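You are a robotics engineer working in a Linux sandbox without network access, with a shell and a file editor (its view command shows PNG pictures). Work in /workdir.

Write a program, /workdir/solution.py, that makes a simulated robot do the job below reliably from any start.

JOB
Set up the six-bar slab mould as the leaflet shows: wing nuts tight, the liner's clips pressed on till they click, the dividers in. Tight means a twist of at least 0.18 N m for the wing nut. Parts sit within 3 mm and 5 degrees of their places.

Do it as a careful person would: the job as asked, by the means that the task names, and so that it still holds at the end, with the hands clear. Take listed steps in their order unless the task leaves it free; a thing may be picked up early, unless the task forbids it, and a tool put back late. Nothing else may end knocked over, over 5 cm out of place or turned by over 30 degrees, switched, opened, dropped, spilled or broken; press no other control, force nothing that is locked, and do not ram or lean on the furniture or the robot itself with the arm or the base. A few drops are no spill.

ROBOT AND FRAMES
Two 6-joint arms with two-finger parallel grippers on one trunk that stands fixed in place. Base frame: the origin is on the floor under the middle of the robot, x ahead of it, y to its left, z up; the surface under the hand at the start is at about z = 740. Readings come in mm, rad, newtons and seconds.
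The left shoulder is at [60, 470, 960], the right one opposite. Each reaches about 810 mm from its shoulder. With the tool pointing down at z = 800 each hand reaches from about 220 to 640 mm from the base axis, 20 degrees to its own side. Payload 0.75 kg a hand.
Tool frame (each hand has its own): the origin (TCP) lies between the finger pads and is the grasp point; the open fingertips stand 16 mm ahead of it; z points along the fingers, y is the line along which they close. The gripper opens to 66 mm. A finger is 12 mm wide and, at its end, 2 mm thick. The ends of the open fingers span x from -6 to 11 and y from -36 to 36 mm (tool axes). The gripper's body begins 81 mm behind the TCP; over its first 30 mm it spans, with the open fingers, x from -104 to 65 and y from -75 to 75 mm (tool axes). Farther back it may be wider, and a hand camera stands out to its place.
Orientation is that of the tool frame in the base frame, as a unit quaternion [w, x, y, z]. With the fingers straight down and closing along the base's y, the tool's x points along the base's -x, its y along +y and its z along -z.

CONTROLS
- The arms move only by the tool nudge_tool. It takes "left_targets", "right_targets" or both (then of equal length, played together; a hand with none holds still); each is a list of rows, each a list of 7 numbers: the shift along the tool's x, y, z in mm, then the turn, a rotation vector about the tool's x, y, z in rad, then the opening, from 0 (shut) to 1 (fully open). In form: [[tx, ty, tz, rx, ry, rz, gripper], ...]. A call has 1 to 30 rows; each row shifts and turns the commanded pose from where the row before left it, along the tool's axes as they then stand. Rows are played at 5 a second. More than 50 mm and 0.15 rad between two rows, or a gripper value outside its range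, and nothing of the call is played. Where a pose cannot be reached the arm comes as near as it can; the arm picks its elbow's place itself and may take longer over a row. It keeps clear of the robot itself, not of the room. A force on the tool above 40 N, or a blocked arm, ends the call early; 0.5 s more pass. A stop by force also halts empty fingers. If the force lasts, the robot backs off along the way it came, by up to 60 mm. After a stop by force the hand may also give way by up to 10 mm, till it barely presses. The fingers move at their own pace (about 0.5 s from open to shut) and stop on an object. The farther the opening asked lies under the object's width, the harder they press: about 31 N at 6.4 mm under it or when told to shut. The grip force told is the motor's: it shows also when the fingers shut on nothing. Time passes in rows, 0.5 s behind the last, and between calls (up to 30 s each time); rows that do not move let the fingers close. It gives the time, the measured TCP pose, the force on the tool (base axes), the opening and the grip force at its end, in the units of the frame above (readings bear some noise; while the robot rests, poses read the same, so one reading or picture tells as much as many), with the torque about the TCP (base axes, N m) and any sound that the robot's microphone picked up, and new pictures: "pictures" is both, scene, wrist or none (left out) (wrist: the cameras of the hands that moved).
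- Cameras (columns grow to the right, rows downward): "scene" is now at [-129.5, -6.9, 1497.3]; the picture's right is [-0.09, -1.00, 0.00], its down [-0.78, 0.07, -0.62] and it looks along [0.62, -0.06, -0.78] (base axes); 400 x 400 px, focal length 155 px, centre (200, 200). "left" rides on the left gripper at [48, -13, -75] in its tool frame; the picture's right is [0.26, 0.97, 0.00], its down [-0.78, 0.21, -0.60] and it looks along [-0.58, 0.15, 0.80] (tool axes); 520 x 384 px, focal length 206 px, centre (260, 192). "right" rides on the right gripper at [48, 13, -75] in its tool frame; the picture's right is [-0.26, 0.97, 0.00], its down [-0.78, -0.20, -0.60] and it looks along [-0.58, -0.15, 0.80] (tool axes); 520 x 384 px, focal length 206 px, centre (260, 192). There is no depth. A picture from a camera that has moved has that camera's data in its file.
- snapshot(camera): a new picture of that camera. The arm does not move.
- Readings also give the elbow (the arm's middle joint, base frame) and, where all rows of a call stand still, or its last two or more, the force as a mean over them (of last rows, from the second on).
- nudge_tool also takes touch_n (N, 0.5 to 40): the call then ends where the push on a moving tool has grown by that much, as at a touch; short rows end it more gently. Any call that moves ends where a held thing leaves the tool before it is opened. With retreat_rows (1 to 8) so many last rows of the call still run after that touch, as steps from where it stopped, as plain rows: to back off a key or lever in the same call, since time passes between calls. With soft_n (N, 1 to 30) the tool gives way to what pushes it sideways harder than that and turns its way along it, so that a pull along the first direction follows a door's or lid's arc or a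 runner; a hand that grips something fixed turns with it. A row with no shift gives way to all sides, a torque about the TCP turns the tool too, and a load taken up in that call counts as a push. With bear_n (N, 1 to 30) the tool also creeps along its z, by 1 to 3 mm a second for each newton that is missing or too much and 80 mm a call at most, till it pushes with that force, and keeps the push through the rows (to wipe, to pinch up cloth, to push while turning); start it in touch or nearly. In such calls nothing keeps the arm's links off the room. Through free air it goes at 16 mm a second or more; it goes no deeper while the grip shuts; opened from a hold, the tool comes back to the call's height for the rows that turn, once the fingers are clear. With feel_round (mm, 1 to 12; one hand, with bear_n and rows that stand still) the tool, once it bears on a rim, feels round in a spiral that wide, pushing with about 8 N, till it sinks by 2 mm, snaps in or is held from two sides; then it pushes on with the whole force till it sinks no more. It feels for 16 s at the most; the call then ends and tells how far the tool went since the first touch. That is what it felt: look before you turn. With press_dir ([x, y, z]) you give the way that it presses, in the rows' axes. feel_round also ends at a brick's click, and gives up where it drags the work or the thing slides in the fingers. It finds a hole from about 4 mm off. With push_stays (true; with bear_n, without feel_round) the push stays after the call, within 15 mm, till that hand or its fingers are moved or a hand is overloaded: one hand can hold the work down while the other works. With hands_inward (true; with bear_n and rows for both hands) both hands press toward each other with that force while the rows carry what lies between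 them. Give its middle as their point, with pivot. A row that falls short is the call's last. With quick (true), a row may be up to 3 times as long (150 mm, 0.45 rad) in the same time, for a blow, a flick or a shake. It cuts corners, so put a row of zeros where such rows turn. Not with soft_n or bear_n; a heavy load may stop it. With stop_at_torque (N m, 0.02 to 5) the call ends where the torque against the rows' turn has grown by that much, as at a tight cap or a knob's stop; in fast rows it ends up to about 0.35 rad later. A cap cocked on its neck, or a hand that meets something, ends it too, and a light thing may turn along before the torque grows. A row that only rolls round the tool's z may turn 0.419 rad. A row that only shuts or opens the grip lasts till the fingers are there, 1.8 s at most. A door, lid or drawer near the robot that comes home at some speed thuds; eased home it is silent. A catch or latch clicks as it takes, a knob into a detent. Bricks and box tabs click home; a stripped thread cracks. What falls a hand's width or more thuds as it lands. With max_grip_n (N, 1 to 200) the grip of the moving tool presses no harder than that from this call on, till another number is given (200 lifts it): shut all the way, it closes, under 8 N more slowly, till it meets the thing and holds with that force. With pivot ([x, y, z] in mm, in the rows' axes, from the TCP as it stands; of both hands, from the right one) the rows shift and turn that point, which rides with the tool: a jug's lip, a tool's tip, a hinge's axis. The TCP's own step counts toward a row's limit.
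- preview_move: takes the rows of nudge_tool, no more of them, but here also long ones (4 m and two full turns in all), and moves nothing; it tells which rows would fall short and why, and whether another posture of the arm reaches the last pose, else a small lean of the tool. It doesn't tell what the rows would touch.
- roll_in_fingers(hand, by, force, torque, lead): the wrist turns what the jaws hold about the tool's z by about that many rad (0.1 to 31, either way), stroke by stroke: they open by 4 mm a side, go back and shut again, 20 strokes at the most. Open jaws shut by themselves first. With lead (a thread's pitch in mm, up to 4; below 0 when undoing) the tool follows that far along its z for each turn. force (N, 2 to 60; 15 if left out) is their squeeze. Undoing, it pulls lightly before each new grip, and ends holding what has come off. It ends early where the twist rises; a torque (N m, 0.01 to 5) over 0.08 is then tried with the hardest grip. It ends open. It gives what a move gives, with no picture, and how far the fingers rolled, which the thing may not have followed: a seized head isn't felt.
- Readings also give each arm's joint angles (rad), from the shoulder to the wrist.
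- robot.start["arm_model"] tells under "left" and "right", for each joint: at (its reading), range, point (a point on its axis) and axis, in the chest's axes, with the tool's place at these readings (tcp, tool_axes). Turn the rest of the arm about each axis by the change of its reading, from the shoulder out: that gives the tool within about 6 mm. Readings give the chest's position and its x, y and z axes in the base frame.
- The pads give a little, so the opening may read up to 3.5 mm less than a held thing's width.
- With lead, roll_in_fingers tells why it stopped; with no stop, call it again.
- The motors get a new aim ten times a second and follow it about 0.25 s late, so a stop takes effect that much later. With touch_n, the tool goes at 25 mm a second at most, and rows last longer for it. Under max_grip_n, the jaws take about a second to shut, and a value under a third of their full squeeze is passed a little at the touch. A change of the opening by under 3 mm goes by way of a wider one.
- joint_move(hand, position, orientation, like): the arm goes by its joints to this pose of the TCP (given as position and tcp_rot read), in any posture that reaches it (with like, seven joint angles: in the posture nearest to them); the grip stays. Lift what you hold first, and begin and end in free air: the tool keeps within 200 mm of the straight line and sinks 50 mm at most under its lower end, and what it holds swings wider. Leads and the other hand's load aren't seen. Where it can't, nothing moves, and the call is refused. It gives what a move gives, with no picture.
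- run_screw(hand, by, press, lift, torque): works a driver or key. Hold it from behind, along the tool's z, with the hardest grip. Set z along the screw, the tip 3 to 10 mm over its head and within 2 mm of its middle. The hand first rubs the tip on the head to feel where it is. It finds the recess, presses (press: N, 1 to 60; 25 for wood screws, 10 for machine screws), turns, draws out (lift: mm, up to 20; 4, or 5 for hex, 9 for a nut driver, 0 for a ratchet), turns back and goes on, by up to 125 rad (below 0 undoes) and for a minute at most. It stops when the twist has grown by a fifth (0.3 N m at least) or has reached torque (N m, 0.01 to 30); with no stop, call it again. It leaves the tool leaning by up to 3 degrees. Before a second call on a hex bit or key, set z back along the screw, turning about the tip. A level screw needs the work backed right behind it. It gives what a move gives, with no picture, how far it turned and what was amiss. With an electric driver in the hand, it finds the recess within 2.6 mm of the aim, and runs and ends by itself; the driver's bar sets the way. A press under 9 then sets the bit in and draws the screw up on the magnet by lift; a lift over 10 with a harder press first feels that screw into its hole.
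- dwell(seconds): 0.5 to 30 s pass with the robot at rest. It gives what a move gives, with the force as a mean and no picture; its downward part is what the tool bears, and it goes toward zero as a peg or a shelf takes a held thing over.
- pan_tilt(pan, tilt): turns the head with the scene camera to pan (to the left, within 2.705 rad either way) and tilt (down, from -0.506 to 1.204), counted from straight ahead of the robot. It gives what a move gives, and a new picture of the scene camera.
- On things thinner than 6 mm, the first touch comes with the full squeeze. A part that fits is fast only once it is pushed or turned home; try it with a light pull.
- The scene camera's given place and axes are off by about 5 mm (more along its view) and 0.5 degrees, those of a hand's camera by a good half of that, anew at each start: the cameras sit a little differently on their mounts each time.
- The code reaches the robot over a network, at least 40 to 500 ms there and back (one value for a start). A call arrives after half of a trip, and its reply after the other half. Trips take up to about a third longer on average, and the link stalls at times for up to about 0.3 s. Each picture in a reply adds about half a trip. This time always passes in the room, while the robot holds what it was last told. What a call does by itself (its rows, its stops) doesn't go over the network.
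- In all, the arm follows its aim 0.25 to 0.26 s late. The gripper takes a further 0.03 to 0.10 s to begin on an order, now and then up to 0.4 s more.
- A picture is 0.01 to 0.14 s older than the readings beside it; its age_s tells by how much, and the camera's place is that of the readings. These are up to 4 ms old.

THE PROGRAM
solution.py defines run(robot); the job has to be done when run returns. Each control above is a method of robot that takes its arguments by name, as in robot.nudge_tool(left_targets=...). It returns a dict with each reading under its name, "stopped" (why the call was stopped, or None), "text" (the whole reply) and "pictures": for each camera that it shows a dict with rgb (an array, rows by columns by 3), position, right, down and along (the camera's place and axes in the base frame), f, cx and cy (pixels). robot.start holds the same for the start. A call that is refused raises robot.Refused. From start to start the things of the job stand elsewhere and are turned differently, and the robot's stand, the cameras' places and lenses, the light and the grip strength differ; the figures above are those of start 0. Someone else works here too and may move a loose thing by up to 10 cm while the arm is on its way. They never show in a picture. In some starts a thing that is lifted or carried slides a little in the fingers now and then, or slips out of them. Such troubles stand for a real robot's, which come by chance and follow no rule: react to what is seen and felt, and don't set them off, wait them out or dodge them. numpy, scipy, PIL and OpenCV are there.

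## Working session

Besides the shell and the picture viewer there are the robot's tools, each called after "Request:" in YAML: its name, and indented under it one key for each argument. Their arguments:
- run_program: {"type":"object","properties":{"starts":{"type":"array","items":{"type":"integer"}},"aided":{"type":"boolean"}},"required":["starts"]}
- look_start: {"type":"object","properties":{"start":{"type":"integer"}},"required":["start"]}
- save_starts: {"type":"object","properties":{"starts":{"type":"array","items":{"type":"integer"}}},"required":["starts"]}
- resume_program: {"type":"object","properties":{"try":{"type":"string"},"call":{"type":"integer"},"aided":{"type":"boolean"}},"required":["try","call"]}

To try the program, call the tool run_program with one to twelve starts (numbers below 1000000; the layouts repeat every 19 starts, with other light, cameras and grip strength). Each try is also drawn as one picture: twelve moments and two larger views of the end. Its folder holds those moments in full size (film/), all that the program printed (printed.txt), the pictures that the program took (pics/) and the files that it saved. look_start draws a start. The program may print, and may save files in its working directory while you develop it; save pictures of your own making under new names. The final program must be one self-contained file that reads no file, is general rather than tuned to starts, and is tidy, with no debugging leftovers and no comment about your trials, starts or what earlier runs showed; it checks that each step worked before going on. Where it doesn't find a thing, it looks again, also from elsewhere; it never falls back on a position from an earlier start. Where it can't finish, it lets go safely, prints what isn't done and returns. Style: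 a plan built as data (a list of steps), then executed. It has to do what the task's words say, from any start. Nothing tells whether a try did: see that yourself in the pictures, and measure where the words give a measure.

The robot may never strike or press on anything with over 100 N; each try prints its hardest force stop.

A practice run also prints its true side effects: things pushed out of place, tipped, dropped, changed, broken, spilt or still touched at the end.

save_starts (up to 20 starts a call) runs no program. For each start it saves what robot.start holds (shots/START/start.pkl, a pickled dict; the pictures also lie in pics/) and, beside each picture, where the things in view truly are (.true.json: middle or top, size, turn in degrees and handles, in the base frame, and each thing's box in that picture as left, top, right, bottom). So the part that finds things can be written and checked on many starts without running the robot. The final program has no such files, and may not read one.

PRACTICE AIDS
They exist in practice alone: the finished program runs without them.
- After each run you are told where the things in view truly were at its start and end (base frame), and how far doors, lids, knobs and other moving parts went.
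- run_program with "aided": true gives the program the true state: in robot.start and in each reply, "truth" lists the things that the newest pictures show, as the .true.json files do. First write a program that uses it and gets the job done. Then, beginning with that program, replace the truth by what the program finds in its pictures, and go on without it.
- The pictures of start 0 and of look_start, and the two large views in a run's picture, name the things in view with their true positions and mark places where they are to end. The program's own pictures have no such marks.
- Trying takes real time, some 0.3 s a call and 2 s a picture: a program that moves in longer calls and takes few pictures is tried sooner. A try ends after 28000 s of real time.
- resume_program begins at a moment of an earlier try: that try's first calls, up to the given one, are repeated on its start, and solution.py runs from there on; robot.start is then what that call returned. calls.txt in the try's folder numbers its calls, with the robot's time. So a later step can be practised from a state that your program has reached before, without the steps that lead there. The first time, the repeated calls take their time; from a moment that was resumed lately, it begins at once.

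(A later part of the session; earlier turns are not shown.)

```bash
cd /workdir && cat src/a_geometry.py src/b_shapes.py src/c_vision.py
```

```text
"""Set up the six-bar slab mould with two soft arms and their hand cameras.

All poses are 4x4 matrices in the frame of the green board: origin in the middle of its top, x away from the
robot, y to the left, z up, in mm. One Kalman filter holds the poses of the parts and the errors of both arms,
and every hand picture corrects it by the edges of the parts' models. PLAN, at the end, lists the work.
"""
from contextlib import suppress
from dataclasses import dataclass
from functools import lru_cache
from itertools import product

import cv2
import numpy as np
from scipy import ndimage
from scipy.spatial import ConvexHull, cKDTree
from scipy.spatial.transform import Rotation


class Trouble(Exception):
    """A step did not work out."""


# ---------------------------------------------------------------- poses

X, Y, Z = np.eye(3)
DEGREE = np.pi / 180


def frame(rotation=None, origin=(0, 0, 0)):
    pose = np.eye(4)
    if rotation is not None:
        pose[:3, :3] = rotation
    pose[:3, 3] = origin
    return pose


def shift(x=0.0, y=0.0, z=0.0):
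    return frame(None, (x, y, z))


def turn(axis, angle):
    """Rotation about axis 0, 1 or 2; an array of angles gives an array of poses."""
    angle = np.asarray(angle, float)
    pose = np.broadcast_to(np.eye(4), angle.shape + (4, 4)).copy()
    i, j = (axis + 1) % 3, (axis + 2) % 3
    pose[..., i, i] = pose[..., j, j] = np.cos(angle)
    pose[..., j, i] = np.sin(angle)
    pose[..., i, j] = -np.sin(angle)
    return pose


def inverse(pose):
    return np.linalg.inv(pose)


def apply(pose, points):
    return np.asarray(points, float) @ np.swapaxes(pose[..., :3, :3], -1, -2) + (
        pose[:3, 3] if pose.ndim == 2 else pose[..., None, :3, 3])


def from_vector(step):
    return frame(Rotation.from_rotvec(step[3:]).as_matrix(), step[:3])


def to_vector(pose):
    return np.r_[pose[:3, 3], Rotation.from_matrix(pose[:3, :3]).as_rotvec()]


def adjoint(pose):
    """Carries a small motion (shift, turn) from the axes of a pose to the outer ones."""
    rotation, result = pose[:3, :3], np.zeros((6, 6))
    result[:3, :3] = result[3:, 3:] = rotation
    result[:3, 3:] = np.cross(pose[:3, 3], rotation.T).T
    return result


def norm(vectors):
    return np.linalg.norm(vectors, axis=-1)


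def unit(vectors):
    return vectors / (norm(vectors)[..., None] + 1e-12)


def heading(pose):
    return np.arctan2(pose[1, 0], pose[0, 0])


def spread(shift_mm, turn_degrees):
    """Covariance of a pose from standard deviations, each one number or three."""
    return np.diag(np.r_[np.ones(3) * shift_mm, np.ones(3) * turn_degrees * DEGREE] ** 2)


def settled(pose, floor):
    """The upright pose nearest to this one, standing at the floor's height."""
    return shift(pose[0, 3], pose[1, 3], floor) @ turn(2, heading(pose))


# ---------------------------------------------------------------- models of the things

# Tones of each material (see `tones`) on a face that looks up and on an upright one, and how much its hue varies.
COLOURS = {
    'room': ((4.3, 0.1, -0.2), (4.3, 0.1, -0.2), 0.6), 'table': ((4.9, 0, 0), (4.0, 0, -0.1), 0.12),
    'green': ((4.95, -0.23, -0.23), (3.9, 0.1, -0.5), 0.15), 'base': ((5.5, 0.08, -0.4), (3.9, 0.7, -1.2), 0.3),
    'wood': ((5.15, 0.5, -0.7), (4.35, 0.7, -1.2), 0.33), 'batten': ((5.3, 0.4, -0.65), (4.0, 0.45, -0.85), 0.3),
    'white': ((5.5, 0.05, -0.07), (5.05, 0.07, -0.16), 0.15), 'blue': ((5.2, -0.85, 0.6), (4.2, -0.5, 0.5), 0.35),
    'steel': ((5.1, 0.05, -0.1), (4.5, 0.1, -0.2), 0.5), 'hole': ((3.7, 0.7, -1.0), (3.7, 0.7, -1.0), 0.8),
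    'black': ((4.4, 0.05, -0.05), (3.7, -0.08, -0.2), 0.22)}
MATERIALS = list(COLOURS)
MAX_FACES = 14


class Solid:
    """A convex piece of one material."""

    def __init__(self, points, material):
        self.points, self.material = np.array(points, float), MATERIALS.index(material)
        self.hull = ConvexHull(self.points)
        _, first = np.unique(np.round(self.hull.equations, 4), axis=0, return_index=True)
        planes = self.hull.equations[first]
        self.planes = np.resize(planes, (MAX_FACES, 4))
        on_plane = (np.abs(self.points @ planes[:, :3].T + planes[:, 3]) < 1e-3).astype(int)
        self.edges = self.points[np.argwhere(np.triu(on_plane @ on_plane.T >= 2, 1))]
        self.corners = np.array(list(product(*zip(self.points.min(0), self.points.max(0)))))

    def skin(self, step):
        """Points all over the surface, about `step` apart."""
        found = []
        for a, b, c in self.points[self.hull.simplices]:
            count = int(2 * max(norm(b - a), norm(c - a), norm(c - b)) / step) + 1
            i, j = np.triu_indices(count + 1)
            found.append(a + np.outer(i, b - a) / count + np.outer(count - j, c - a) / count)
        found = np.vstack(found)
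        _, first = np.unique(np.floor(found / step), axis=0, return_index=True)
        return np.vstack([self.points, found[first]])


def block(xs, ys, zs, material):
    return Solid(list(product(xs, ys, zs)), material)


def taper(low, high, material):
    """The solid between two rectangles, each given as (xs, ys, z)."""
    return Solid([(x, y, z) for xs, ys, z in (low, high) for x in xs for y in ys], material)


def rod(x, y, radius, zs, material):
    angles = np.arange(12) * np.pi / 6
    return Solid([(x + radius * np.cos(a), y + radius * np.sin(a), z) for a in angles for z in zs], material)


class Shape:
    """Solids that move as one, with points along their edges."""

    def __init__(self, solids, step=1.0):
        self.solids = solids
        self.planes = np.array([solid.planes for solid in solids])
        self.corners = np.array([solid.corners for solid in solids])
        self.materials = np.array([solid.material for solid in solids])
        self.points = np.vstack([solid.points for solid in solids])
        self.low, self.high = self.points.min(0), self.points.max(0)
        self.centre, self.radius = (self.low + self.high) / 2, norm(self.high - self.low) / 2
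        dots, steps = [], []
        for start, end in np.vstack([solid.edges for solid in solids]):
            count = int(round(norm(end - start) / step))
            dots += [start + np.outer(np.arange(count) + 0.5, end - start) / max(count, 1)]
            steps += [np.tile((end - start) / max(count, 1), (count, 1))]
        self.dots, self.steps = np.vstack(dots), np.vstack(steps)

    @lru_cache(maxsize=None)
    def skin(self, step):
        return np.vstack([solid.skin(step) for solid in self.solids])


BOTH = (1, -1)
TABLE = -9.4
BASE_X, BASE_TOP, WALL_TOP, STUD_TOP = 40.0, 14.0, 76.0, 84.0
STUD_X, STUD_Y, GROOVE_Y, LINER_FLOOR = 74.0, 128.0, 101.5, 4.0


def board_shape():
    """The table, the board, the battens round the base and the rack of the dividers."""
    solids = [block((-150, 150), (-425, 425), (TABLE, -0.6), 'green'),
              block((-204, 612), (-600, 600), (TABLE - 30, TABLE), 'table')]
    for s in BOTH:
        solids += [block((BASE_X + s * 96, BASE_X + s * 106), (-87, 87), (0, 7), 'batten'),
                   block((BASE_X - 57.5, BASE_X + 57.5), (s * 146, s * 156), (0, 7), 'batten')]
        solids += [block(xs, (-308 + s * 40, -292 + s * 40), (0, 20), 'batten')
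                   for xs in ((-140, -127), (-123, -82), (-78, -37), (-33, -20))]
    return Shape(solids, 2.0)


def base_shape(x0=0.0):
    studs = [rod(x0 + x * STUD_X, y * STUD_Y, 2.8, (BASE_TOP, STUD_TOP), 'steel') for x, y in product(BOTH, BOTH)]
    return Shape([block((x0 - 95, x0 + 95), (-145, 145), (2, BASE_TOP), 'base')] + studs)


def long_wall_shape():
    """Its grooves are on the +y side."""
    solids = [block((-145, 145), (-9, 3), (0, 62), 'wood'),
              block((7 - GROOVE_Y, GROOVE_Y - 7), (3, 9), (0, 62), 'wood')]
    for s in BOTH:
        solids += [block((s * (GROOVE_Y + 7), s * 145), (3, 9), (0, 62), 'wood'),
                   rod(s * STUD_Y, 0, 3.6, (-0.05, 62.05), 'hole')]
    return Shape(solids)


def liner_shape():
    solids = [block((-94, 94), (-64, 64), (0, LINER_FLOOR), 'white')]
    for s in BOTH:
        solids += [block((-94, 94), (s * 60, s * 64), (0, 62), 'white'),
                   block((s * 90, s * 94), (-64, 64), (0, 62), 'white')]
        solids += [block((s * 85, s * 90), (k * 2.1, k * 4.1), (LINER_FLOOR, 44), 'white') for k in BOTH]
    return Shape(solids)


def divider_shape(half_length, slots, back):
    """A plate whose slots, at the given places along it, leave only the heights `back`."""
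    ends = [-half_length] + [x + s * 2.6 for x in slots for s in (-1, 1)] + [half_length]
    solids = [block(ends[i:i + 2], (-1.5, 1.5), (0, 56), 'blue') for i in range(0, len(ends), 2)]
    return Shape(solids + [block((-half_length, half_length), (-1.5, 1.5), back, 'blue')])


def clip_shape():
    solids = [block((-15.5, 15.5), (-13.4, 13.4), (18, 29), 'black')]
    for s in BOTH:
        leg = ((-16, 16), (s * 12.5, s * 13.9), 6)
        solids += [taper(leg, leg[:2] + (18,), 'black'), taper(((-16, 16), (s * 13.9, s * 15.3), 0), leg, 'black')]
    return Shape(solids)


def nut_shape():
    outline = ((6, 2), (12, 4.2), (17.5, 12.5), (14.6, 17.5), (11.6, 18), (9.1, 17.8), (6, 9))
    wings = [Solid([(s * x, y, z) for x, z in outline for y in (-1.3, 1.3)], 'steel') for s in BOTH]
    return Shape([rod(0, 0, 6.3, (0, 9), 'steel'), rod(0, 0, 3.1, (8, 9.05), 'hole')] + wings)


@lru_cache(maxsize=None)
def hand_shape(opening, side):
    """Fingers, gripper body, camera and wrist in the tool's axes; the camera is turned to one side."""
    solids = []
    for s in BOTH:
        tip, knuckle, root, foot = (
            (xs, (s * (opening / 2 + inner), s * (opening / 2 + outer)), z) for xs, inner, outer, z in (
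                ((-5, 6), 0, 2.5, 16), ((-17, 19.5), 3, 23, -38), ((-24, 28), 5, 26, -58), ((-24, 24), 0, 26, -81)))
        solids += [taper(tip, knuckle, 'black'), taper(knuckle, root, 'black'), taper(root, foot, 'black')]
    camera = apply(turn(2, -0.26 * side), list(product((28, 63), (-20, 20), (-111, -72))))
    solids += [block((-30, 30), (-75, 75), (-111, -81), 'black'), Solid(camera, 'black'),
               block((-104, -30), (-24, 24), (-122, -81), 'black'), block((-36, 36), (-36, 36), (-235, -111), 'black')]
    return Shape(solids, 50.0)


HALF_TURN = turn(2, np.pi)


@dataclass(frozen=True, eq=False)
class Kind:
    name: str
    shape: Shape
    mass: float = 0.0
    twins: tuple = (np.eye(4), HALF_TURN)  # the poses in which it looks the same


def upended(height):
    return shift(z=height) @ turn(1, np.pi)


BOARD = Kind('board', board_shape())
BASE = Kind('base', base_shape())
EMPTY_NEST = Kind('board with the base', Shape(BOARD.shape.solids + base_shape(BASE_X).solids))
LONG_WALL = Kind('long wall', long_wall_shape(), 0.19, (np.eye(4), upended(62)))
END_WALL = Kind('end wall', Shape([block((-70.5, 70.5), (-6, 6), (0, 62), 'wood')]), 0.06,
                (np.eye(4), HALF_TURN, upended(62), upended(62) @ HALF_TURN))
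NUT = Kind('wing nut', nut_shape(), 0.01)
LINER = Kind('liner', liner_shape(), 0.2)
CLIP = Kind('clip', clip_shape(), 0.01)
LONG_DIVIDER = Kind('long divider', divider_shape(89, (-30, 30), (0, 27)), 0.03)
SHORT_DIVIDER = Kind('short divider', divider_shape(59, (0,), (29, 56)), 0.02)


# ---------------------------------------------------------------- pictures and edges

RANDOM = np.random.default_rng(0)
TOP_TONES, SIDE_TONES, HUE_SPREAD = (np.array(column, np.float32) for column in zip(*COLOURS.values()))
ROOM, STEEL, GREEN = (MATERIALS.index(name) for name in ('room', 'steel', 'green'))


def tones(rgb):
    """Brightness, redness and blueness, on a scale that a change of light only shifts."""
    red, green, blue = np.moveaxis(np.log(np.asarray(rgb, np.float32) + 12), -1, 0)
    return np.stack([(red + green + blue) / 3, 2.5 * (red - green), 2.5 * (blue - green)], -1)


def lookup(image, pixels, outside=None):
    border = dict(borderMode=cv2.BORDER_REPLICATE) if outside is None else dict(borderValue=outside)
    return cv2.remap(image, np.ascontiguousarray(pixels, np.float32), None, cv2.INTER_LINEAR, **border)


class View:
    """A picture with the pose of its camera; `hidden` marks the pixels that show the robot."""

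    def __init__(self, picture, camera):
        self.camera, self.focal = camera, picture['f']
        self.middle = np.array([picture['cx'], picture['cy']]) - 0.5
        self.rgb = cv2.GaussianBlur(picture['rgb'].astype(np.float32), (0, 0), 0.6)
        self.light = cv2.GaussianBlur((picture['rgb'].astype(np.float32) / 255) ** 2.2, (0, 0), 0.6)
        self.tones = tones(self.rgb)
        self.size = np.array(self.rgb.shape[1::-1])
        self.hidden = np.zeros(self.rgb.shape[:2], np.float32)

    def pixels(self, local):
        return local[..., :2] / np.maximum(local[..., 2:], 1.0) * self.focal + self.middle

    def project(self, points):
        return self.pixels(apply(inverse(self.camera), points))

    def green_tint(self, things):
        """The camera's colour cast, from how the green board shows."""
        pixels = np.argwhere(self.hidden[::8, ::8] == 0) * 8
        material = cast(self.camera, things, (pixels[:, ::-1] - self.middle) / self.focal)[2]
        hues = (self.tones[tuple(pixels[material == GREEN].T)] - TOP_TONES[GREEN]) * (0, 1, 1)
        hues = hues[norm(hues) < 0.35]
        return np.median(hues, 0) if len(hues) else np.zeros(3)

    def hide(self, clouds):
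        """Hides what is dark or grey within the outlines of these convex clouds of points."""
        outline = np.zeros(self.hidden.shape, np.uint8)
        for cloud in clouds:
            local = apply(inverse(self.camera), cloud)
            ahead, behind = local[local[:, 2] >= 4], local[local[:, 2] < 4]
            if len(ahead):
                share = (ahead[:, None, 2:] - 4) / (ahead[:, None, 2:] - behind[:, 2:])
                cut = (ahead[:, None] + share * (behind - ahead[:, None])).reshape(-1, 3)
                cv2.fillConvexPoly(outline, cv2.convexHull(self.pixels(np.vstack([ahead, cut])).astype(np.int32)), 1)
        level = self.rgb.max(2)
        dark = (level < 75) & (cv2.dilate(outline, np.ones((11, 11))) > 0)
        sheen = (level < 130) & (self.rgb.min(2) > 0.88 * level) & (outline > 0)
        hidden = cv2.morphologyEx((dark | sheen).astype(np.uint8), cv2.MORPH_CLOSE, np.ones((5, 5)))
        self.hidden = cv2.dilate(hidden, np.ones((5, 5))).astype(np.float32)


def cast(camera, things, slopes):
    """Follows rays (x/z, y/z in the camera) into things, given as (shape, pose).

    Returns for each ray the depth, the thing's number, its material and the normal of the face that it hits."""
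    planes, corners = [], []
    for shape, pose in things:
        local = inverse(pose) @ camera
        planes.append(shape.planes @ local)
        corners.append(apply(inverse(local), shape.corners))
    planes, corners = np.vstack(planes), np.vstack(corners)
    owner = np.concatenate([np.full(len(shape.solids), i) for i, (shape, _) in enumerate(things)])
    materials = np.concatenate([shape.materials for shape, _ in things])
    flat = corners[..., :2] / np.maximum(corners[..., 2:], 1e-3)
    low, high = flat.min(1), flat.max(1)
    near = np.flatnonzero((corners[..., 2].max(1) > 0) & (low < slopes.max(0)).all(1) & (high > slopes.min(0)).all(1))
    ray, solid = np.nonzero(((slopes[:, None] > low[near]) & (slopes[:, None] < high[near])).all(2))
    solid = near[solid]
    faces = planes[solid]
    rate = faces[..., 0] * slopes[ray, :1] + faces[..., 1] * slopes[ray, 1:] + faces[..., 2]
    reach = -faces[..., 3] / np.where(np.abs(rate) < 1e-12, 1e-12, rate)
    entry = np.where(rate < 0, reach, -np.inf)
    face, entry = entry.argmax(1), entry.max(1)
    hits = np.flatnonzero((entry > 1) & (entry < np.where(rate >= 0, reach, np.inf).min(1)))
    hits = hits[np.argsort(-entry[hits])]
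    depth, thing = np.full(len(slopes), 1e6), np.full(len(slopes), -1)
    material, normal = np.zeros(len(slopes), int), np.zeros((len(slopes), 3))
    depth[ray[hits]], thing[ray[hits]] = entry[hits], owner[solid[hits]]
    material[ray[hits]], normal[ray[hits]] = materials[solid[hits]], faces[hits, face[hits], :3] @ camera[:3, :3].T
    return depth, thing, material, normal


class Edges:
    """Points on the visible edges of one shape in one view, and what should show on either side of them."""

    def __init__(self, view, shape, pose, others):
        self.view = view
        local = inverse(view.camera) @ pose
        points = apply(local, shape.dots)
        pixels = view.pixels(points)
        keep = np.flatnonzero((points[:, 2] > 15) & (pixels > 2).all(1) & (pixels < view.size - 3).all(1))
        along = 10 * (view.pixels(points[keep] + 0.1 * shape.steps[keep] @ local[:3, :3].T) - pixels[keep])
        gap = np.clip(norm(along).sum() / 900, 2.0, 6.0)
        spaced = np.diff(np.floor(np.cumsum(norm(along)) / gap + 0.5), prepend=0) > 0
        keep, across = keep[spaced], unit(along[spaced])[:, ::-1] * (-1, 1)
        self.count = 0
        if len(keep) < 6:
            return
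        sides = np.vstack([pixels[keep] + offset * across for offset in (0.05, -0.05, 1.6, -1.6)])
        depth, thing, material, normal = (
            found.reshape(4, len(keep), *found.shape[1:])
            for found in cast(view.camera, [(shape, pose)] + others, (sides - view.middle) / view.focal))
        own = points[keep, 2]
        slack = 0.4 + 0.004 * own
        visible = (depth[:2].min(0) > own - slack) & ((thing[:2] == 0) & (np.abs(depth[:2] - own) < 4 * slack)).any(0)
        visible &= ((material[0] != material[1]) | ((normal[0] * normal[1]).sum(1) < 0.8)
                    | (np.abs(depth[0] - depth[1]) > 4 * slack))
        keep, material, up = keep[visible], material[:, visible], np.clip(normal[:, visible, 2:], 0, 1)
        self.count, self.pixels, self.across = len(keep), pixels[keep], across[visible]
        expected = TOP_TONES[material] * up + SIDE_TONES[material] * (1 - up)
        self.expected, self.hue_spread = expected[2:], HUE_SPREAD[material[2:]]
        self.any_colour = np.isin(material[2:], (ROOM, STEEL)).any(0)
        points = points[keep]
        pull = self.across * view.focal / points[:, 2:]
        pull = np.c_[pull, -(pull * points[:, :2]).sum(1) / points[:, 2]] @ local[:3, :3]
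        self.jacobian = np.c_[pull, np.cross(shape.dots[keep], pull)]

    def search(self, reach):
        """Looks across each edge, in half pixels: how well a step in colour fits there, and its exact offset."""
        offsets = np.arange(-reach - 3, reach + 3.01, 0.5)
        line = self.pixels[:, None] + self.across[:, None] * offsets[:, None]
        along = self.across[:, None, ::-1] * (1.2, -1.2)
        tone, light = (sum(lookup(image, line + k * along) for k in (-1, 0, 1)) / 3
                     for image in (self.view.tones, self.view.light))
        step, sharpness = tone[:, 9:-3] - tone[:, 3:-9], norm(light[:, 7:-5] - light[:, 5:-7])
        contrast = self.expected[0] - self.expected[1]
        agreement = (unit(step) * unit(contrast)[:, None]).sum(2)
        agreement[self.any_colour | (norm(contrast) < 0.25)] = 0.8
        score = np.clip((agreement - 0.2) / 0.5, 0, 1) * norm(step) ** 2 / (norm(step) ** 2 + 0.12 ** 2)
        for side, expected, width in zip((tone[:, 10:-2], tone[:, 2:-10]), self.expected, self.hue_spread):
            width = width + 0.12 * norm(contrast[:, 1:])
            score *= 0.15 + 0.85 * np.exp(-0.125 * (norm(side[..., 1:] - expected[:, None, 1:]) / width[:, None]) ** 4)
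        before, here, after = sharpness[:, :-2], sharpness[:, 1:-1], sharpness[:, 2:]
        peak = np.pad((here > before) & (here >= after), ((0, 0), (1, 1)))
        fine = np.pad(0.25 * (before - after) / np.minimum(before - 2 * here + after, -1e-9), ((0, 0), (1, 1)))
        hidden = lookup(self.view.hidden, line[:, 6:-6]) > 0.1
        return score * peak * ~hidden, offsets[6:-6] + np.clip(fine, -0.25, 0.25), hidden


@dataclass
class Fit:
    """A shape laid on pictures: its pose, what they tell about it, and the share of its edges that was found."""
    pose: np.ndarray
    information: np.ndarray
    count: int
    share: float


def rough_step(score, hidden, jacobian, prior, mean, doubt):
    """Draws poses and breeds the best ones: finds the right edges where many lie within `doubt` pixels."""
    middle, weight = score.shape[1] // 2, inverse(prior)
    seen = jacobian.T @ jacobian / len(jacobian)
    rows = np.arange(len(score))[::len(score) // 250 + 1]
    steps, brood, width = np.zeros((1, 6)), 700, doubt
    for sigma in np.geomspace(max(doubt / 3, 0.9), 0.8, 4):
        scatter = np.linalg.cholesky(inverse(weight * doubt / width / 1.5 + seen / (2 * width) ** 2))
        steps = np.vstack([steps, np.repeat(steps, brood, 0) + RANDOM.standard_normal((len(steps) * brood, 6)) @ scatter.T])
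        near = ndimage.gaussian_filter1d(score[rows], 2 * sigma, axis=1, mode='constant') * 5 * sigma
        table = np.log(0.25 + np.where(hidden[rows], 0.3, np.minimum(near, 1)))
        table[:, [0, -1]] = np.log(0.3)
        columns = np.clip(np.rint(2 * steps @ jacobian[rows].T) + middle, 0, 2 * middle).astype(int)
        merit = 0.3 * table[np.arange(len(rows)), columns].sum(1) - 0.5 * ((steps - mean) @ weight * (steps - mean)).sum(1)
        steps, brood, width = steps[np.argsort(-merit)[:20]], 25, 0.15 * sigma
    return steps[0]


def fit_shape(views, shape, believed, prior, others, start=None):
    """Moves a shape, within the prior covariance of its believed pose, until its edges lie on those of the views."""
    pose, weight, fit, doubt = believed if start is None else start, inverse(prior), None, None
    for _ in range(4):
        edges = [found for found in (Edges(view, shape, pose, others) for view in views) if found.count]
        if sum(found.count for found in edges) < 8:
            return None
        jacobian = np.vstack([found.jacobian for found in edges])
        doubt = doubt or np.sqrt(np.percentile((jacobian @ prior * jacobian).sum(1), 80))
        reach = int(np.clip(3.5 * doubt + 1, 3, 36))
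        score, offset, hidden = map(np.vstack, zip(*(found.search(reach) for found in edges)))
        mean = to_vector(inverse(pose) @ believed)
        step = rough_step(score, hidden, jacobian, prior, mean, doubt) if doubt > 1 else np.zeros(6)
        for sigma in (1.3, 1.0, 0.8, 0.6, 0.6):
            miss = offset - (jacobian @ step)[:, None]
            near = score * np.exp(-0.5 * (miss / sigma) ** 2)
            found = near.sum(1)
            trust = found / (found + 0.15) / (3 * sigma ** 2)
            information = jacobian.T @ (jacobian * trust[:, None])
            pull = jacobian.T @ (trust * (near * miss).sum(1) / (found + 1e-9))
            step = step + np.linalg.solve(information + weight, pull + weight @ (mean - step))
        moved = jacobian @ step
        shown = ~hidden[np.arange(len(moved)), np.clip(np.rint(2 * moved) + 2 * reach, 0, 4 * reach).astype(int)]
        pose = pose @ from_vector(step)
        fit = Fit(pose, information, int(shown.sum()), float(np.minimum(found[shown] * 2, 1).sum() / max(shown.sum(), 1)))
        doubt = min(0.35 * np.abs(moved).max(), 0.6 * doubt)
        if np.abs(moved).max() < 2.5:
            break
    return fit


def best_fit(views, shape, believed, prior, others, tries):
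    """The best of several fits that begin at different poses."""
    starts = [None] + [believed @ from_vector(step) for step in RANDOM.multivariate_normal(np.zeros(6), prior, tries - 1)]
    fits = [fit_shape(views, shape, believed, prior, others, start) for start in starts]
    return max(filter(None, fits), key=lambda fit: fit.share * fit.count / (fit.count + 15), default=None)
```

```bash
cd /workdir && cat src/d_arm.py src/e_world.py
```

```text
# ---------------------------------------------------------------- one arm

FULL_OPENING = 66.0
UPPER_ARM, FOREARM, HAND_LENGTH = np.hypot(60, 300), 300.0, 200.0
JOINT_RANGE = np.array([[-1.2, 2.2], [-1.7, 1.21], [0.1, 2.9], [-2.9, 2.9], [-1.75, 2.0], [-2.98, 2.98]])
SAG = np.array([0, 2.65, 2.0, 19, 7, 0]) * 1e-3  # rad for each N m of weight
FRICTION = np.array([6, 4.5, 3, 1, 1, 3]) * 1e-3  # rad that a joint trails its command
FRICTION_BY_LOAD = np.array([0, 1, 1, 0, 0, 0]) * 1e-3
LEVER = np.array([500, 500, 400, 120, 200, 80])  # roughly how far the hand moves for one rad of each joint
FOREARM_SKIN = rod(0, 0, 42, (0, FOREARM), 'black').skin(20)


def read_pose(reply, name):
    return frame(Rotation.from_quat(np.roll(reply[name + '_tcp_rot'], -1)).as_matrix(), reply[name + '_position'])


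def read_camera(picture):
    axes = np.column_stack([picture[axis] for axis in ('right', 'down', 'along')])
    return frame(Rotation.from_matrix(axes).as_matrix(), picture['position'])


class Arm:
    """Kinematics of an arm, with what has been learnt about its errors."""

    def __init__(self, name, side, reply, board):
        self.name, self.side = name, side
        self.shoulder = shift(60, 470 * side, 960)
        self.base = inverse(board) @ self.shoulder
        self.offsets, self.wobble = np.zeros(6), np.zeros(6)
        self.held, self.grasp, self.hold, self.grip = None, None, 0.0, FULL_OPENING
        self.sightings, self.tints = 0, []
        self.read(reply)
        self.mount = inverse(self.shoulder @ self.links(self.joints)[6]) @ read_camera(reply['pictures'][name])
        self.aim = None  # the joint angles of the commanded pose, while they are known

    def links(self, joints):
        """Frames of the six joints and of the tool, from the shoulder."""
        pose, frames = np.eye(4), []
        for i, link in enumerate((0, 0, (60, 0, 300), (0, 0, FOREARM), 0, 0)):
            angle = joints[..., i]
            pose = pose @ frame(None, link) @ (turn(1, angle) if i in (1, 2, 4) else turn(2, -self.side * angle))
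            frames.append(pose)
        return frames + [pose @ shift(z=HAND_LENGTH)]

    def axes(self, frames):
        """A point on each joint's axis, and its direction."""
        return (np.array([pose[:3, 3] for pose in frames[:6]]),
                np.array([pose[:3, 1] if i in (1, 2, 4) else -self.side * pose[:3, 2] for i, pose in enumerate(frames[:6])]))

    def read(self, reply):
        """Takes the joint angles from a reply, refined by its finer reading of the tool's place."""
        joints = np.delete(reply[self.name + '_joint angles'], 2)
        frames = self.links(joints)
        origins, axes = self.axes(frames)
        jacobian = np.cross(axes, frames[6][:3, 3] - origins).T
        miss = reply[self.name + '_position'] - apply(self.shoulder, frames[6][:3, 3])
        self.joints = joints + jacobian.T @ np.linalg.solve(jacobian @ jacobian.T + 300 ** 2 * np.eye(3), miss)
        self.opening = reply[self.name + '_grip_width']
        self.twist = reply[self.name + '_ft_torque'] @ frames[6][:3, 2]

    def tool(self, joints=None):
        joints = self.joints if joints is None else joints
        return self.base @ self.links(joints + self.offsets)[6] @ from_vector(self.wobble)

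    def camera(self):
        return self.tool() @ self.mount

    def solve(self, poses, near=None):
        """Joint angles for tool poses, and how awkward they are: infinitely so out of reach."""
        poses = inverse(self.base) @ poses @ inverse(from_vector(self.wobble))
        wrist = poses[..., :3, 3] - HAND_LENGTH * poses[..., :3, 2]
        distance, bend = norm(wrist), np.arctan2(60, 300)
        yaw = np.arctan2(wrist[..., 1], wrist[..., 0])
        shoulder = np.arctan2(norm(wrist[..., :2]), wrist[..., 2]) - bend - np.arccos(
            np.clip((UPPER_ARM ** 2 + distance ** 2 - FOREARM ** 2) / (2 * UPPER_ARM * distance), -1, 1))
        elbow = bend + np.arccos(np.clip((distance ** 2 - UPPER_ARM ** 2 - FOREARM ** 2) / (2 * UPPER_ARM * FOREARM), -1, 1))
        rest = inverse(turn(2, yaw) @ turn(1, shoulder + elbow)) @ poses
        choices = np.stack([np.stack([
            -self.side * yaw, shoulder, elbow, -self.side * np.arctan2(s * rest[..., 1, 2], s * rest[..., 0, 2]),
            s * np.arccos(np.clip(rest[..., 2, 2], -1, 1)),
            -self.side * np.arctan2(s * rest[..., 2, 1], -s * rest[..., 2, 0])], -1) for s in BOTH]) - self.offsets
        room = np.minimum(choices - JOINT_RANGE[:, 0], JOINT_RANGE[:, 1] - choices).min(-1)
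        cost = (np.maximum(distance - 570, 0) / 20) ** 2 + 3 * np.exp(-(choices[..., 4] / 0.25) ** 2)
        cost = cost + 0.15 * choices[..., 3] ** 2 + np.exp(-np.maximum(room, 0) / 0.1)
        cost = np.where((room > 0) & (distance < 603), cost, np.inf)
        flipped = np.argmin(cost if near is None else norm((choices - near)[..., :5]), axis=0) == 1
        return np.where(flipped[..., None], choices[1], choices[0]), np.where(flipped, cost[1], cost[0])

    def weight(self, joints, push=0.0):
        """Torque about each joint, in N m, of gravity and of pushing down with so many newtons."""
        frames = self.links(joints)
        point = apply(self.held.place, self.held.kind.shape.centre) if self.held else (0, 0, 16)
        masses = [(1, 0.8, (42, 0, 210)), (2, 0.75, (0, 0, 195)), (6, 0.9, (-8, 0, -110)),
                  (6, (self.held.kind.mass if self.held else 0.0) - push / 9.81, point)]
        origins, axes = self.axes(frames)
        return sum((np.cross(apply(frames[link], centre) - origins, -9.81e-3 * mass * Z) * axes).sum(1)
                   * (np.arange(6) <= link) for link, mass, centre in masses)

    def command(self, joints, before, push=0.0):
        """The command that brings the soft joints from `before` to `joints`."""
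        weight = self.weight(joints, push)
        way = np.clip((joints - before) * LEVER / 0.3, -1, 1)
        return joints - SAG * weight + way * (FRICTION + FRICTION_BY_LOAD * np.abs(weight))

    def shape(self, opening=None):
        return hand_shape(round(self.opening if opening is None else opening), self.side)

    def cloud(self, joints, step=12, opening=None):
        """Points on the hand, on what it holds and on the forearm."""
        points = self.shape(opening).skin(step)
        if self.held:
            points = np.vstack([points, apply(self.held.place, self.held.kind.shape.skin(step))])
        frames = self.links(joints + self.offsets)
        return np.concatenate([apply(self.base @ frames[6], points), apply(self.base @ frames[2], FOREARM_SKIN)], -2)


# ---------------------------------------------------------------- what is known about the scene

ARM_STATES, MAX_PARTS = 24, 18
WOBBLE = spread(0.4, 0.14)  # the part of an arm's error that changes with its posture


class Part:
    """A thing on the table or in a hand; `place` is its pose on the board or in the holder's tool."""

    def __init__(self, kind, place, slot):
        self.kind, self.place, self.slot = kind, place, slot
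        self.holder, self.goal, self.lost, self.misses, self.sightings = None, None, False, 0, 0

    @property
    def pose(self):
        return self.holder.tool() @ self.place if self.holder else self.place

    @property
    def middle(self):
        return apply(self.pose, self.kind.shape.centre)


class World:
    """The Kalman filter. For each arm it has six states each for the joints' offsets, the shoulder's pose,
    the camera's mount and the wobble; for each part it has six."""

    def __init__(self, reply, board):
        self.arms = [Arm('left', 1, reply, board), Arm('right', -1, reply, board)]
        self.board, self.parts = Part(BOARD, np.eye(4), None), []
        self.surveyed = False
        self.covariance = np.eye(2 * ARM_STATES + 6 * MAX_PARTS)
        common = np.zeros((len(self.covariance), 6))
        for i, arm in enumerate(self.arms):
            arm.slot = i * ARM_STATES
            for k, block_ in enumerate((np.diag((np.array([1, 1, 1, 1.3, 1.3, 4]) * DEGREE) ** 2), spread(2.5, 0.3),
                                        spread((2, 2, 4), 0.35), WOBBLE)):
                self.forget(arm.slot + 6 * k, block_)
            common[arm.slot + 6:arm.slot + 12] = adjoint(inverse(arm.base))
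        self.covariance += common @ spread((14, 10, 2), (0.1, 0.1, 0.9)) @ common.T

    def forget(self, slot, covariance):
        states = slice(slot, slot + 6)
        self.covariance[states] = self.covariance[:, states] = 0
        self.covariance[states, states] = covariance

    def add(self, kind, pose, covariance):
        taken = {part.slot for part in self.parts}
        slot = next(slot for slot in range(2 * ARM_STATES, len(self.covariance), 6) if slot not in taken)
        self.parts.append(Part(kind, pose, slot))
        self.forget(slot, covariance)
        return self.parts[-1]

    def put(self, part, pose, covariance, holder=None):
        """Sets a part's pose anew, on the table or in a hand."""
        if part.holder:
            part.holder.held = None
        part.holder, part.place, part.misses = holder, inverse(holder.tool()) @ pose if holder else pose, 0
        if holder:
            holder.held, holder.hold = part, holder.opening
        self.forget(part.slot, covariance)

    def lose(self, part):
        """Marks a part as one that has to be looked for, near where it was last."""
        self.put(part, settled(part.pose, 0.0), spread((8, 8, 3), (2, 2, 6)))
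        part.lost, part.goal = True, None

    def loosen(self, part, covariance):
        self.covariance[part.slot:part.slot + 6, part.slot:part.slot + 6] += covariance

    def other(self, arm):
        return self.arms[arm is self.arms[0]]

    def things(self, without=()):
        return [(part.kind.shape, part.pose) for part in [self.board] + self.parts if part not in without]

    def read(self, reply):
        for arm in self.arms:
            before = arm.joints
            arm.read(reply)
            kept = np.exp(-norm((arm.joints - before) * LEVER) / 150)
            states = slice(arm.slot + 18, arm.slot + 24)
            arm.wobble = arm.wobble * kept
            self.covariance[states] *= kept
            self.covariance[:, states] *= kept
            self.covariance[states, states] += (1 - kept ** 2) * WOBBLE

    def tool_motion(self, arm):
        """How the states move the tool, in the board's axes."""
        result = np.zeros((6, len(self.covariance)))
        origins, axes = arm.axes([arm.base @ link for link in arm.links(arm.joints + arm.offsets)])
        result[:, arm.slot:arm.slot + 6] = np.c_[np.cross(origins, axes), axes].T
        result[:, arm.slot + 6:arm.slot + 12] = adjoint(arm.base)
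        result[:, arm.slot + 18:arm.slot + 24] = adjoint(arm.tool())
        return result

    def part_motion(self, part):
        result = self.tool_motion(part.holder) if part.holder else np.zeros((6, len(self.covariance)))
        if part.slot:
            result[:, part.slot:part.slot + 6] = adjoint(part.pose)
        return result

    def seen_motion(self, part, arm):
        """How the states move a part against an arm's camera, in the part's axes."""
        camera = self.tool_motion(arm)
        camera[:, arm.slot + 12:arm.slot + 18] = adjoint(arm.camera())
        return adjoint(inverse(part.pose)) @ (self.part_motion(part) - camera)

    def doubt(self, part):
        """How far, in mm, the rim of a part may lie from where it is believed to be."""
        if not part.slot:
            return 0.0
        variances = np.diag(self.covariance)[part.slot:part.slot + 6]
        return np.sqrt(variances[:3].sum() + variances[3:].sum() * part.kind.shape.radius ** 2 / 2)

    def correct(self, link, information, pull):
        """Kalman update by a measurement of `link @ states`, given in information form."""
        cross = self.covariance @ link.T
        gain = cross @ inverse(np.eye(len(link)) + information @ link @ cross)
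        change = gain @ pull
        self.covariance -= gain @ information @ cross.T
        self.covariance = (self.covariance + self.covariance.T) / 2
        for arm in self.arms:
            offsets, base, mount, wobble = change[arm.slot:arm.slot + ARM_STATES].reshape(4, 6)
            arm.offsets, arm.wobble = arm.offsets + offsets, arm.wobble + wobble
            arm.base, arm.mount = arm.base @ from_vector(base), arm.mount @ from_vector(mount)
        for part in self.parts:
            part.place = part.place @ from_vector(change[part.slot:part.slot + 6])

    def view(self, arm, picture):
        view = View(picture, arm.camera())
        other = self.other(arm)
        view.hide([apply(arm.tool(), solid.points) for solid in arm.shape().solids[:6]]
                  + [apply(other.tool(), solid.points) for solid in other.shape().solids]
                  + [other.cloud(other.joints)[-len(FOREARM_SKIN)::3]])
        if len(arm.tints) < 5:
            arm.tints.append(view.green_tint(self.things()))
        view.tones -= np.median(arm.tints, 0)
        return view

    def measure(self, arm, view, part, others, tries=1):
        """Fits one part to a view and learns from it."""
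        shape, pose = part.kind.shape, part.pose
        link = self.seen_motion(part, arm)
        floor = spread(0.15, 0.15 / shape.radius / DEGREE)
        prior = link @ self.covariance @ link.T + floor
        fit = best_fit([view], shape, pose, prior, others, tries)
        if fit is None or fit.count < 12:
            return None
        if fit.share < 0.5:
            part.misses += fit.count > 25
            return fit
        part.misses, part.sightings, arm.sightings = 0, part.sightings + 1, arm.sightings + 1
        damping = inverse(np.eye(6) + fit.information @ floor)
        pull = (fit.information + inverse(prior)) @ to_vector(inverse(pose) @ fit.pose)
        self.correct(link, damping @ fit.information, damping @ pull)
        view.camera = arm.camera()
        return fit

    def absorb(self, arm, picture):
        """Learns from a hand's picture, from the best known part to the least known one."""
        view = self.view(arm, picture)
        if not arm.sightings:
            self.measure(arm, view, Part(EMPTY_NEST, np.eye(4), None), [], tries=6)
        for part in sorted([self.board] + self.parts, key=self.doubt):
            if not part.lost:
                self.measure(arm, view, part, self.things([part]))
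        return view


class Terrain:
    """Height map of all that stands on the table, the leaflet and the robot's deck, grown by three margins."""
    CELL, CORNER, CELLS = 2.0, np.array([-500.0, -760.0]), (560, 760)
    MARGINS = ((1, 0.0), (2, 3.0), (5, 10.0))  # cells sideways, mm upward

    def __init__(self, world, without=()):
        heights = np.full(self.CELLS, TABLE, np.float32)
        solids = [apply(part.pose, solid.points) for part in [world.board] + world.parts
                  if not part.holder and part not in without for solid in part.kind.shape.solids]
        for points in sorted(solids, key=lambda points: points[:, 2].max()):
            cells = np.rint((points[:, 1::-1] - self.CORNER[::-1]) / self.CELL * 8).astype(np.int32)
            cv2.fillConvexPoly(heights, cv2.convexHull(cells), float(points[:, 2].max()), shift=3)
        x, y = (self.CORNER[i] + self.CELL * np.arange(self.CELLS[i]) for i in (0, 1))
        leaflet = np.clip((x[:, None] - 180) * 2.2 - 3 * np.maximum(np.abs(y - 10) - 235, 0), TABLE, 270)
        deck = np.where(x[:, None] < world.arms[0].base[0, 3] + 130, 95, TABLE if world.surveyed else 100)
        heights = np.maximum(heights, np.maximum(leaflet, deck).astype(np.float32))
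        self.maps = np.array([cv2.dilate(heights, cv2.getStructuringElement(cv2.MORPH_ELLIPSE, (2 * cells + 1,) * 2)) + up
                              for cells, up in self.MARGINS])

    def clearance(self, points, margin):
        """Height of the lowest point over the terrain; `margin` may differ from point to point."""
        cells = np.clip(np.rint((points[..., :2] - self.CORNER) / self.CELL), 0, np.array(self.CELLS) - 1).astype(int)
        return (points[..., 2] - self.maps[margin, cells[..., 0], cells[..., 1]]).min(-1)

    def hand_clearance(self, arm, tools, opening, margin):
        """The same for a hand at work: its fingers may come closer than its body, and their tips closer still."""
        points = arm.shape(opening).skin(5)
        return self.clearance(apply(tools, points), np.minimum((points[:, 2] < -15) * 1 + (points[:, 2] < -55), margin))
```

```bash
cd /workdir && cat src/f_moves.py src/g_find.py src/j_job.py
```

```text
# ---------------------------------------------------------------- moving the arms and looking

SIGHT = turn(1, -0.3)  # the direction in the tool's axes in which a hand's camera sees past the fingers
REST = np.array([0.1, -0.35, 1.75, 0, 1.35, 0])


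def grid(*values):
    return [axis.ravel() for axis in np.meshgrid(*values, indexing='ij')]


def effort(change):
    """The size of a change of joint angles, as mm of travel."""
    return np.maximum(norm(change * LEVER), 250 * norm(change[..., 3:]))


def along(stops, top_speed, least_speed):
    """Joint angles along a polyline, in steps that grow to top_speed and shrink again toward its end."""
    marks = np.r_[0, np.cumsum(effort(np.diff(stops, axis=0)) + 1e-6)]
    places = [0.0]
    while places[-1] < marks[-1]:
        places.append(places[-1] + np.clip(min(30 + places[-1], 0.55 * (marks[-1] - places[-1])), least_speed, top_speed))
    places = np.array(places[1:]) * marks[-1] / places[-1]
    return np.column_stack([np.interp(places, marks, joint) for joint in np.transpose(stops)])


class Mover:
    """Moves the arms clear of things and of each other, and keeps the world up to date."""

    def __init__(self, robot, world):
        self.robot, self.world, self.clicks = robot, world, 0

    def sync(self, arm, joints):
        """Goes to joint angles by an absolute move, after which the commanded pose is known."""
        aim = arm.command(joints, arm.joints)
        pose = arm.shoulder @ arm.links(aim)[6]
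        try:
            self.world.read(self.robot.joint_move(
                hand=arm.name, position=pose[:3, 3].tolist(), like=np.insert(aim, 2, 0).tolist(),
                orientation=np.roll(Rotation.from_matrix(pose[:3, :3]).as_quat(), 1).tolist()))
        except self.robot.Refused as refusal:
            note('refused', str(refusal), arm.joints, joints, self.world.other(arm).joints)
            raise Trouble('the %s arm refuses a move: %s' % (arm.name, refusal))
        arm.aim = aim

    def rows(self, arm, aim, grip):
        """Rows of nudge_tool that take the commanded pose to new joint angles."""
        count = 1
        while True:
            poses = arm.links(np.linspace(arm.aim, aim, count + 1))[6]
            steps = np.array([to_vector(step) for step in inverse(poses[:-1]) @ poses[1:]])
            if norm(steps[:, :3]).max() < 145 and norm(steps[:, 3:]).max() < 0.44:
                arm.aim = aim
                return [step.tolist() + [grip / FULL_OPENING] for step in steps]
            count += 1

    def play(self, arm, path, grip=None, push=0.0, look=False, rest=0, **options):
        """Runs through joint angles, a row for each; `grip` is the opening and `push` a downward force,
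        each one number for all rows or one for each. Returns the view if it looks, else the reply."""
        if arm.aim is None:
            self.sync(arm, arm.joints)
        rows, before = [], arm.joints
        for joints, opening, force in zip(path, np.broadcast_to(arm.grip if grip is None else grip, len(path)),
                                          np.broadcast_to(push, len(path))):
            arm.grip = float(np.clip(opening, 0, FULL_OPENING))
            rows += self.rows(arm, arm.aim if joints is None else arm.command(joints, before, force), arm.grip)
            before = before if joints is None else joints
        rows += [[0.0] * 6 + [arm.grip / FULL_OPENING]] * max(rest, int(look))
        if (norm(np.array(rows)[:, :6].reshape(-1, 2, 3)) > (49, 0.148)).any():
            options['quick'] = True
        for first in range(0, len(rows), 30):
            pictures = dict(pictures='wrist') if look and first + 30 >= len(rows) else {}
            reply = self.robot.nudge_tool(**{arm.name + '_targets': rows[first:first + 30]}, **pictures, **options)
            self.world.read(reply)
            self.clicks += 'click' in reply['text']
            if reply['stopped']:
                arm.aim = None
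            if arm.held and (arm.opening < 0.5 * arm.hold or 'left the tool' in (reply['stopped'] or '')):
                part = arm.held
                self.world.lose(part)
                raise Trouble('the %s slipped out of the fingers' % part.kind.name)
            if reply['stopped']:
                raise Trouble('the %s arm was stopped: %s' % (arm.name, reply['stopped']))
        return self.world.absorb(arm, reply['pictures'][arm.name]) if look else reply

    def roll(self, arm, angle, step, torque):
        """Rolls the wrist alone to a joint angle; tells whether it met this torque on the way."""
        change = angle - arm.aim[5]
        count = int(abs(change) / step) + 1
        rows = [[0, 0, 0, 0, 0, -arm.side * change / count, arm.grip / FULL_OPENING]] * count
        reply = self.robot.nudge_tool(**{arm.name + '_targets': rows}, stop_at_torque=torque)
        self.world.read(reply)
        arm.aim = None if reply['stopped'] else np.r_[arm.aim[:5], angle]
        return bool(reply['stopped'])

    def look(self, arm):
        return self.world.absorb(arm, self.robot.snapshot(camera=arm.name)['pictures'][arm.name])

    def straight(self, arm, poses, step=20.0, joints=None):
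        """Joint angles along straight lines through tool poses, from where the arm is or from `joints`."""
        joints = arm.joints if joints is None else joints
        start, path = arm.tool(joints), []
        for pose in poses:
            change = to_vector(inverse(start) @ pose)
            count = int(max(norm(change[:3]) / step, norm(change[3:]) / 0.12)) + 1
            for k in range(1, count + 1):
                joints, _ = arm.solve(start @ from_vector(change * k / count), joints)
                path.append(np.clip(joints, JOINT_RANGE[:, 0] - 0.05, JOINT_RANGE[:, 1] + 0.05))
            start = pose
        return path

    def apart(self, cloud, tree, margin):
        """Whether each cloud of points stays a margin away from the points of a tree."""
        return np.isinf(tree.query(cloud, distance_upper_bound=margin)[0]).all(-1)

    def route(self, arm, goal, avoid_other=True):
        """The stops of a free path to joint angles: direct, or with the arm raised from the shoulder on the way."""
        terrain, other = Terrain(self.world), self.world.other(arm)
        tree = cKDTree(other.cloud(other.joints))
        up = -np.eye(6)[1]
        lifts = sorted(product((0, 0.1, 0.22, 0.4, 0.6), repeat=2), key=sum)
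        for (margin, gap), (first, last) in product(((2, 40), (1, 18)), lifts):
            stops = [arm.joints] + [arm.joints + first * up] * (first > 0) + [goal + last * up] * (last > 0) + [goal]
            clouds = arm.cloud(along(stops, 14, 14), 8)
            ends = np.minimum(np.arange(len(clouds)), np.arange(len(clouds))[::-1]) < 2
            if (terrain.clearance(clouds, np.where(ends, 0, margin)[:, None]) > 0).all() and (
                    not avoid_other or self.apart(clouds[~ends, ::3], tree, gap).all()
                    and self.apart(clouds[ends, ::3], tree, 10).all()):
                return stops
        return None

    def follow(self, arm, stops, grip=None, look=False):
        """Goes along a route. Rows cannot steer through a straight wrist, so that stretch goes by the joints."""
        path = along(stops, 50 if arm.held else 80, 18)
        straight = np.flatnonzero(np.abs(path[:, 4]) < 0.25)
        if len(straight) or abs(arm.joints[4]) < 0.25:
            first, last = (straight[0], straight[-1]) if len(straight) else (0, -1)
            if first > 1:
                self.play(arm, path[:first])
            last = min(last + 1, len(path) - 1)
            for index in range(last, first - 1, -4)[::-1]:
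                self.sync(arm, path[index])
            path = path[min(last + 1, len(path) - 1):]
        view = self.play(arm, path, grip, look=look)
        if np.abs(arm.joints - stops[-1]).max() > 0.1:
            arm.aim = None
            raise Trouble('the %s arm did not get where it was sent' % arm.name)
        return view

    def park(self, arm):
        stops = self.route(arm, REST)
        if stops is None:
            raise Trouble('the %s arm finds no way back' % arm.name)
        self.follow(arm, stops)

    def travel(self, arm, goal, **options):
        """Goes to joint angles by a free route; the other arm makes way if it must."""
        stops = self.route(arm, goal)
        if stops is None and self.route(arm, goal, avoid_other=False):
            self.park(self.world.other(arm))
            stops = self.route(arm, goal)
        if stops is None:
            raise Trouble('the %s arm finds no free way' % arm.name)
        return self.follow(arm, stops, **options)

    def viewpoints(self, arm, target, distances):
        """Postures in which the camera faces a point, with their cost and the direction from the point to it."""
        azimuth, slant, roll, distance = grid(np.arange(0, 360, 30) * DEGREE, np.array([8, 25, 40, 55, 68]) * DEGREE,
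                                              np.arange(0, 360, 30) * DEGREE, distances)
        rays = frame(None, target) @ turn(2, azimuth) @ turn(1, np.pi + slant) @ turn(2, roll)
        rays[:, :3, 3] -= rays[:, :3, 2] * distance[:, None]
        joints, cost = arm.solve(rays @ inverse(frame(SIGHT[:3, :3], arm.mount[:3, 3])))
        cost = cost + norm((joints - arm.joints) * LEVER) / 300 + 1.5 * (joints[:, 4] < 0.25)
        within = np.isfinite(cost)
        return joints[within], cost[within], -rays[within, :3, 2]

    def survey(self, arm, spots, distances=(230, 280)):
        """Pictures of spots on the table from above, each in a new posture of the wrist."""
        views, postures = [], []
        for spot in spots:
            joints, cost, directions = self.viewpoints(arm, (*spot, 0), distances)
            cost += 10 * (1 - directions[:, 2])
            for posture in postures:
                cost += 1.5 * np.exp(-norm(joints[:, 3:] - posture[3:]) ** 2)
            postures.append(self.first_free(arm, joints, cost))
            views.append(self.travel(arm, postures[-1], grip=FULL_OPENING, look=True))
        return views

    def first_free(self, arm, joints, cost):
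        terrain = Terrain(self.world)
        for index in np.argsort(cost)[:300]:
            if terrain.clearance(arm.cloud(joints[index], 8, FULL_OPENING), 2) > 8:
                return joints[index]
        raise Trouble('the %s hand finds no place to look from' % arm.name)


# ---------------------------------------------------------------- finding things

def map_of(view, image, xs, ys, z):
    """An image laid on the plane at height z; NaN where the plane is out of view or behind the robot."""
    pixels = view.project(np.stack(np.broadcast_arrays(xs[:, None], ys, z), -1))
    return np.where(lookup(view.hidden, pixels, 1.0) > 0.01, np.nan, lookup(image, pixels))


def find_board(picture):
    """The rough pose of the green board, with the pale base on it, from the scene camera."""
    view = View(picture, read_camera(picture))
    view.hidden[view.rgb.max(2) < 45] = 1
    green = np.clip(-view.tones[..., 1] - view.tones[..., 2], -0.3, 1.0)
    pale = np.clip(view.tones[..., 0] - 4.9, 0, 0.4) / 0.4 * (view.tones[..., 2] < -0.15)
    xs, ys = np.arange(100.0, 900, 4), np.arange(-760.0, 760, 4)
    green, pale = (map_of(view, image.astype(np.float32), xs, ys, 749 + z) for image, z in ((green, 0), (pale, BASE_TOP)))
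    x, y = np.meshgrid(np.arange(-200.0, 201, 4), np.arange(-480.0, 481, 4), indexing='ij')
    best = (-np.inf,)
    for yaw in np.arange(-8, 9) * DEGREE:
        u, v = x * np.cos(yaw) + y * np.sin(yaw), y * np.cos(yaw) - x * np.sin(yaw)
        score = 0
        for image, inside in ((green, np.minimum(150 - np.abs(u), 425 - np.abs(v))),
                              (pale, np.minimum(95 - np.abs(u - BASE_X), 145 - np.abs(v)))):
            rim = (np.clip(inside / 4, -1, 1) * (np.abs(inside) < 35)).astype(np.float32)
            level = np.nanmean(np.nanpercentile(image, (30, 97)))
            score = score + cv2.matchTemplate(np.nan_to_num(image - level).astype(np.float32), rim, cv2.TM_CCORR)
        i, j = np.unravel_index(score.argmax(), score.shape)
        best = max(best, (score[i, j], xs[i] + 200, ys[j] + 480, yaw))
    return shift(best[1], best[2], 749) @ turn(2, best[3])


# ---------------------------------------------------------------- the job

@dataclass
class Step:
    """A part and its place on the base: x, y, z and turn; see Seat for `entry` and `early`."""
    name: str
    kind: Kind
    place: tuple
    entry: float
    early: float = 0.0


FAR, NEAR, LEFT, RIGHT = 1, -1, 1, -1
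CLIP_X, CLIP_Y, DIVIDER_FOOT = 71.5, 62.0, BASE_TOP + LINER_FLOOR
PLAN = [
    Step('far long wall', LONG_WALL, (FAR * STUD_X, 0, BASE_TOP, 90), entry=STUD_TOP - BASE_TOP, early=55),
    Step('near long wall', LONG_WALL, (NEAR * STUD_X, 0, BASE_TOP, -90), entry=STUD_TOP - BASE_TOP, early=55),
    Step('right end wall', END_WALL, (0, RIGHT * GROOVE_Y, BASE_TOP, 0), entry=62, early=30),
    Step('left end wall', END_WALL, (0, LEFT * GROOVE_Y, BASE_TOP, 0), entry=62, early=30),
    Step('near left wing nut', NUT, (NEAR * STUD_X, LEFT * STUD_Y, WALL_TOP, None), entry=8, early=7),
    Step('near right wing nut', NUT, (NEAR * STUD_X, RIGHT * STUD_Y, WALL_TOP, None), entry=8, early=7),
    Step('far left wing nut', NUT, (FAR * STUD_X, LEFT * STUD_Y, WALL_TOP, None), entry=8, early=7),
    Step('far right wing nut', NUT, (FAR * STUD_X, RIGHT * STUD_Y, WALL_TOP, None), entry=8, early=7),
    Step('liner', LINER, (0, 0, BASE_TOP, 90), entry=62, early=35),
    Step('far left clip', CLIP, (FAR * CLIP_X, LEFT * CLIP_Y, WALL_TOP - 18, 90), entry=18),
    Step('far right clip', CLIP, (FAR * CLIP_X, RIGHT * CLIP_Y, WALL_TOP - 18, 90), entry=18),
    Step('near left clip', CLIP, (NEAR * CLIP_X, LEFT * CLIP_Y, WALL_TOP - 18, 90), entry=18),
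    Step('near right clip', CLIP, (NEAR * CLIP_X, RIGHT * CLIP_Y, WALL_TOP - 18, 90), entry=18),
    Step('long divider', LONG_DIVIDER, (0, 0, DIVIDER_FOOT, 90), entry=58, early=20),
    Step('left short divider', SHORT_DIVIDER, (0, LEFT * 30, DIVIDER_FOOT, 0), entry=58, early=20),
    Step('right short divider', SHORT_DIVIDER, (0, RIGHT * 30, DIVIDER_FOOT, 0), entry=58, early=20),
]


def seat_of(step, base):
    *origin, yaw = step.place
    place = base.pose @ shift(*origin)
    if yaw is None:
        return Seat([place @ turn(2, angle * DEGREE) for angle in range(0, 360, 15)], step.entry, step.early, START_TWIST)
    return Seat([place @ turn(2, yaw * DEGREE) @ twin for twin in step.kind.twins], step.entry, step.early)
```

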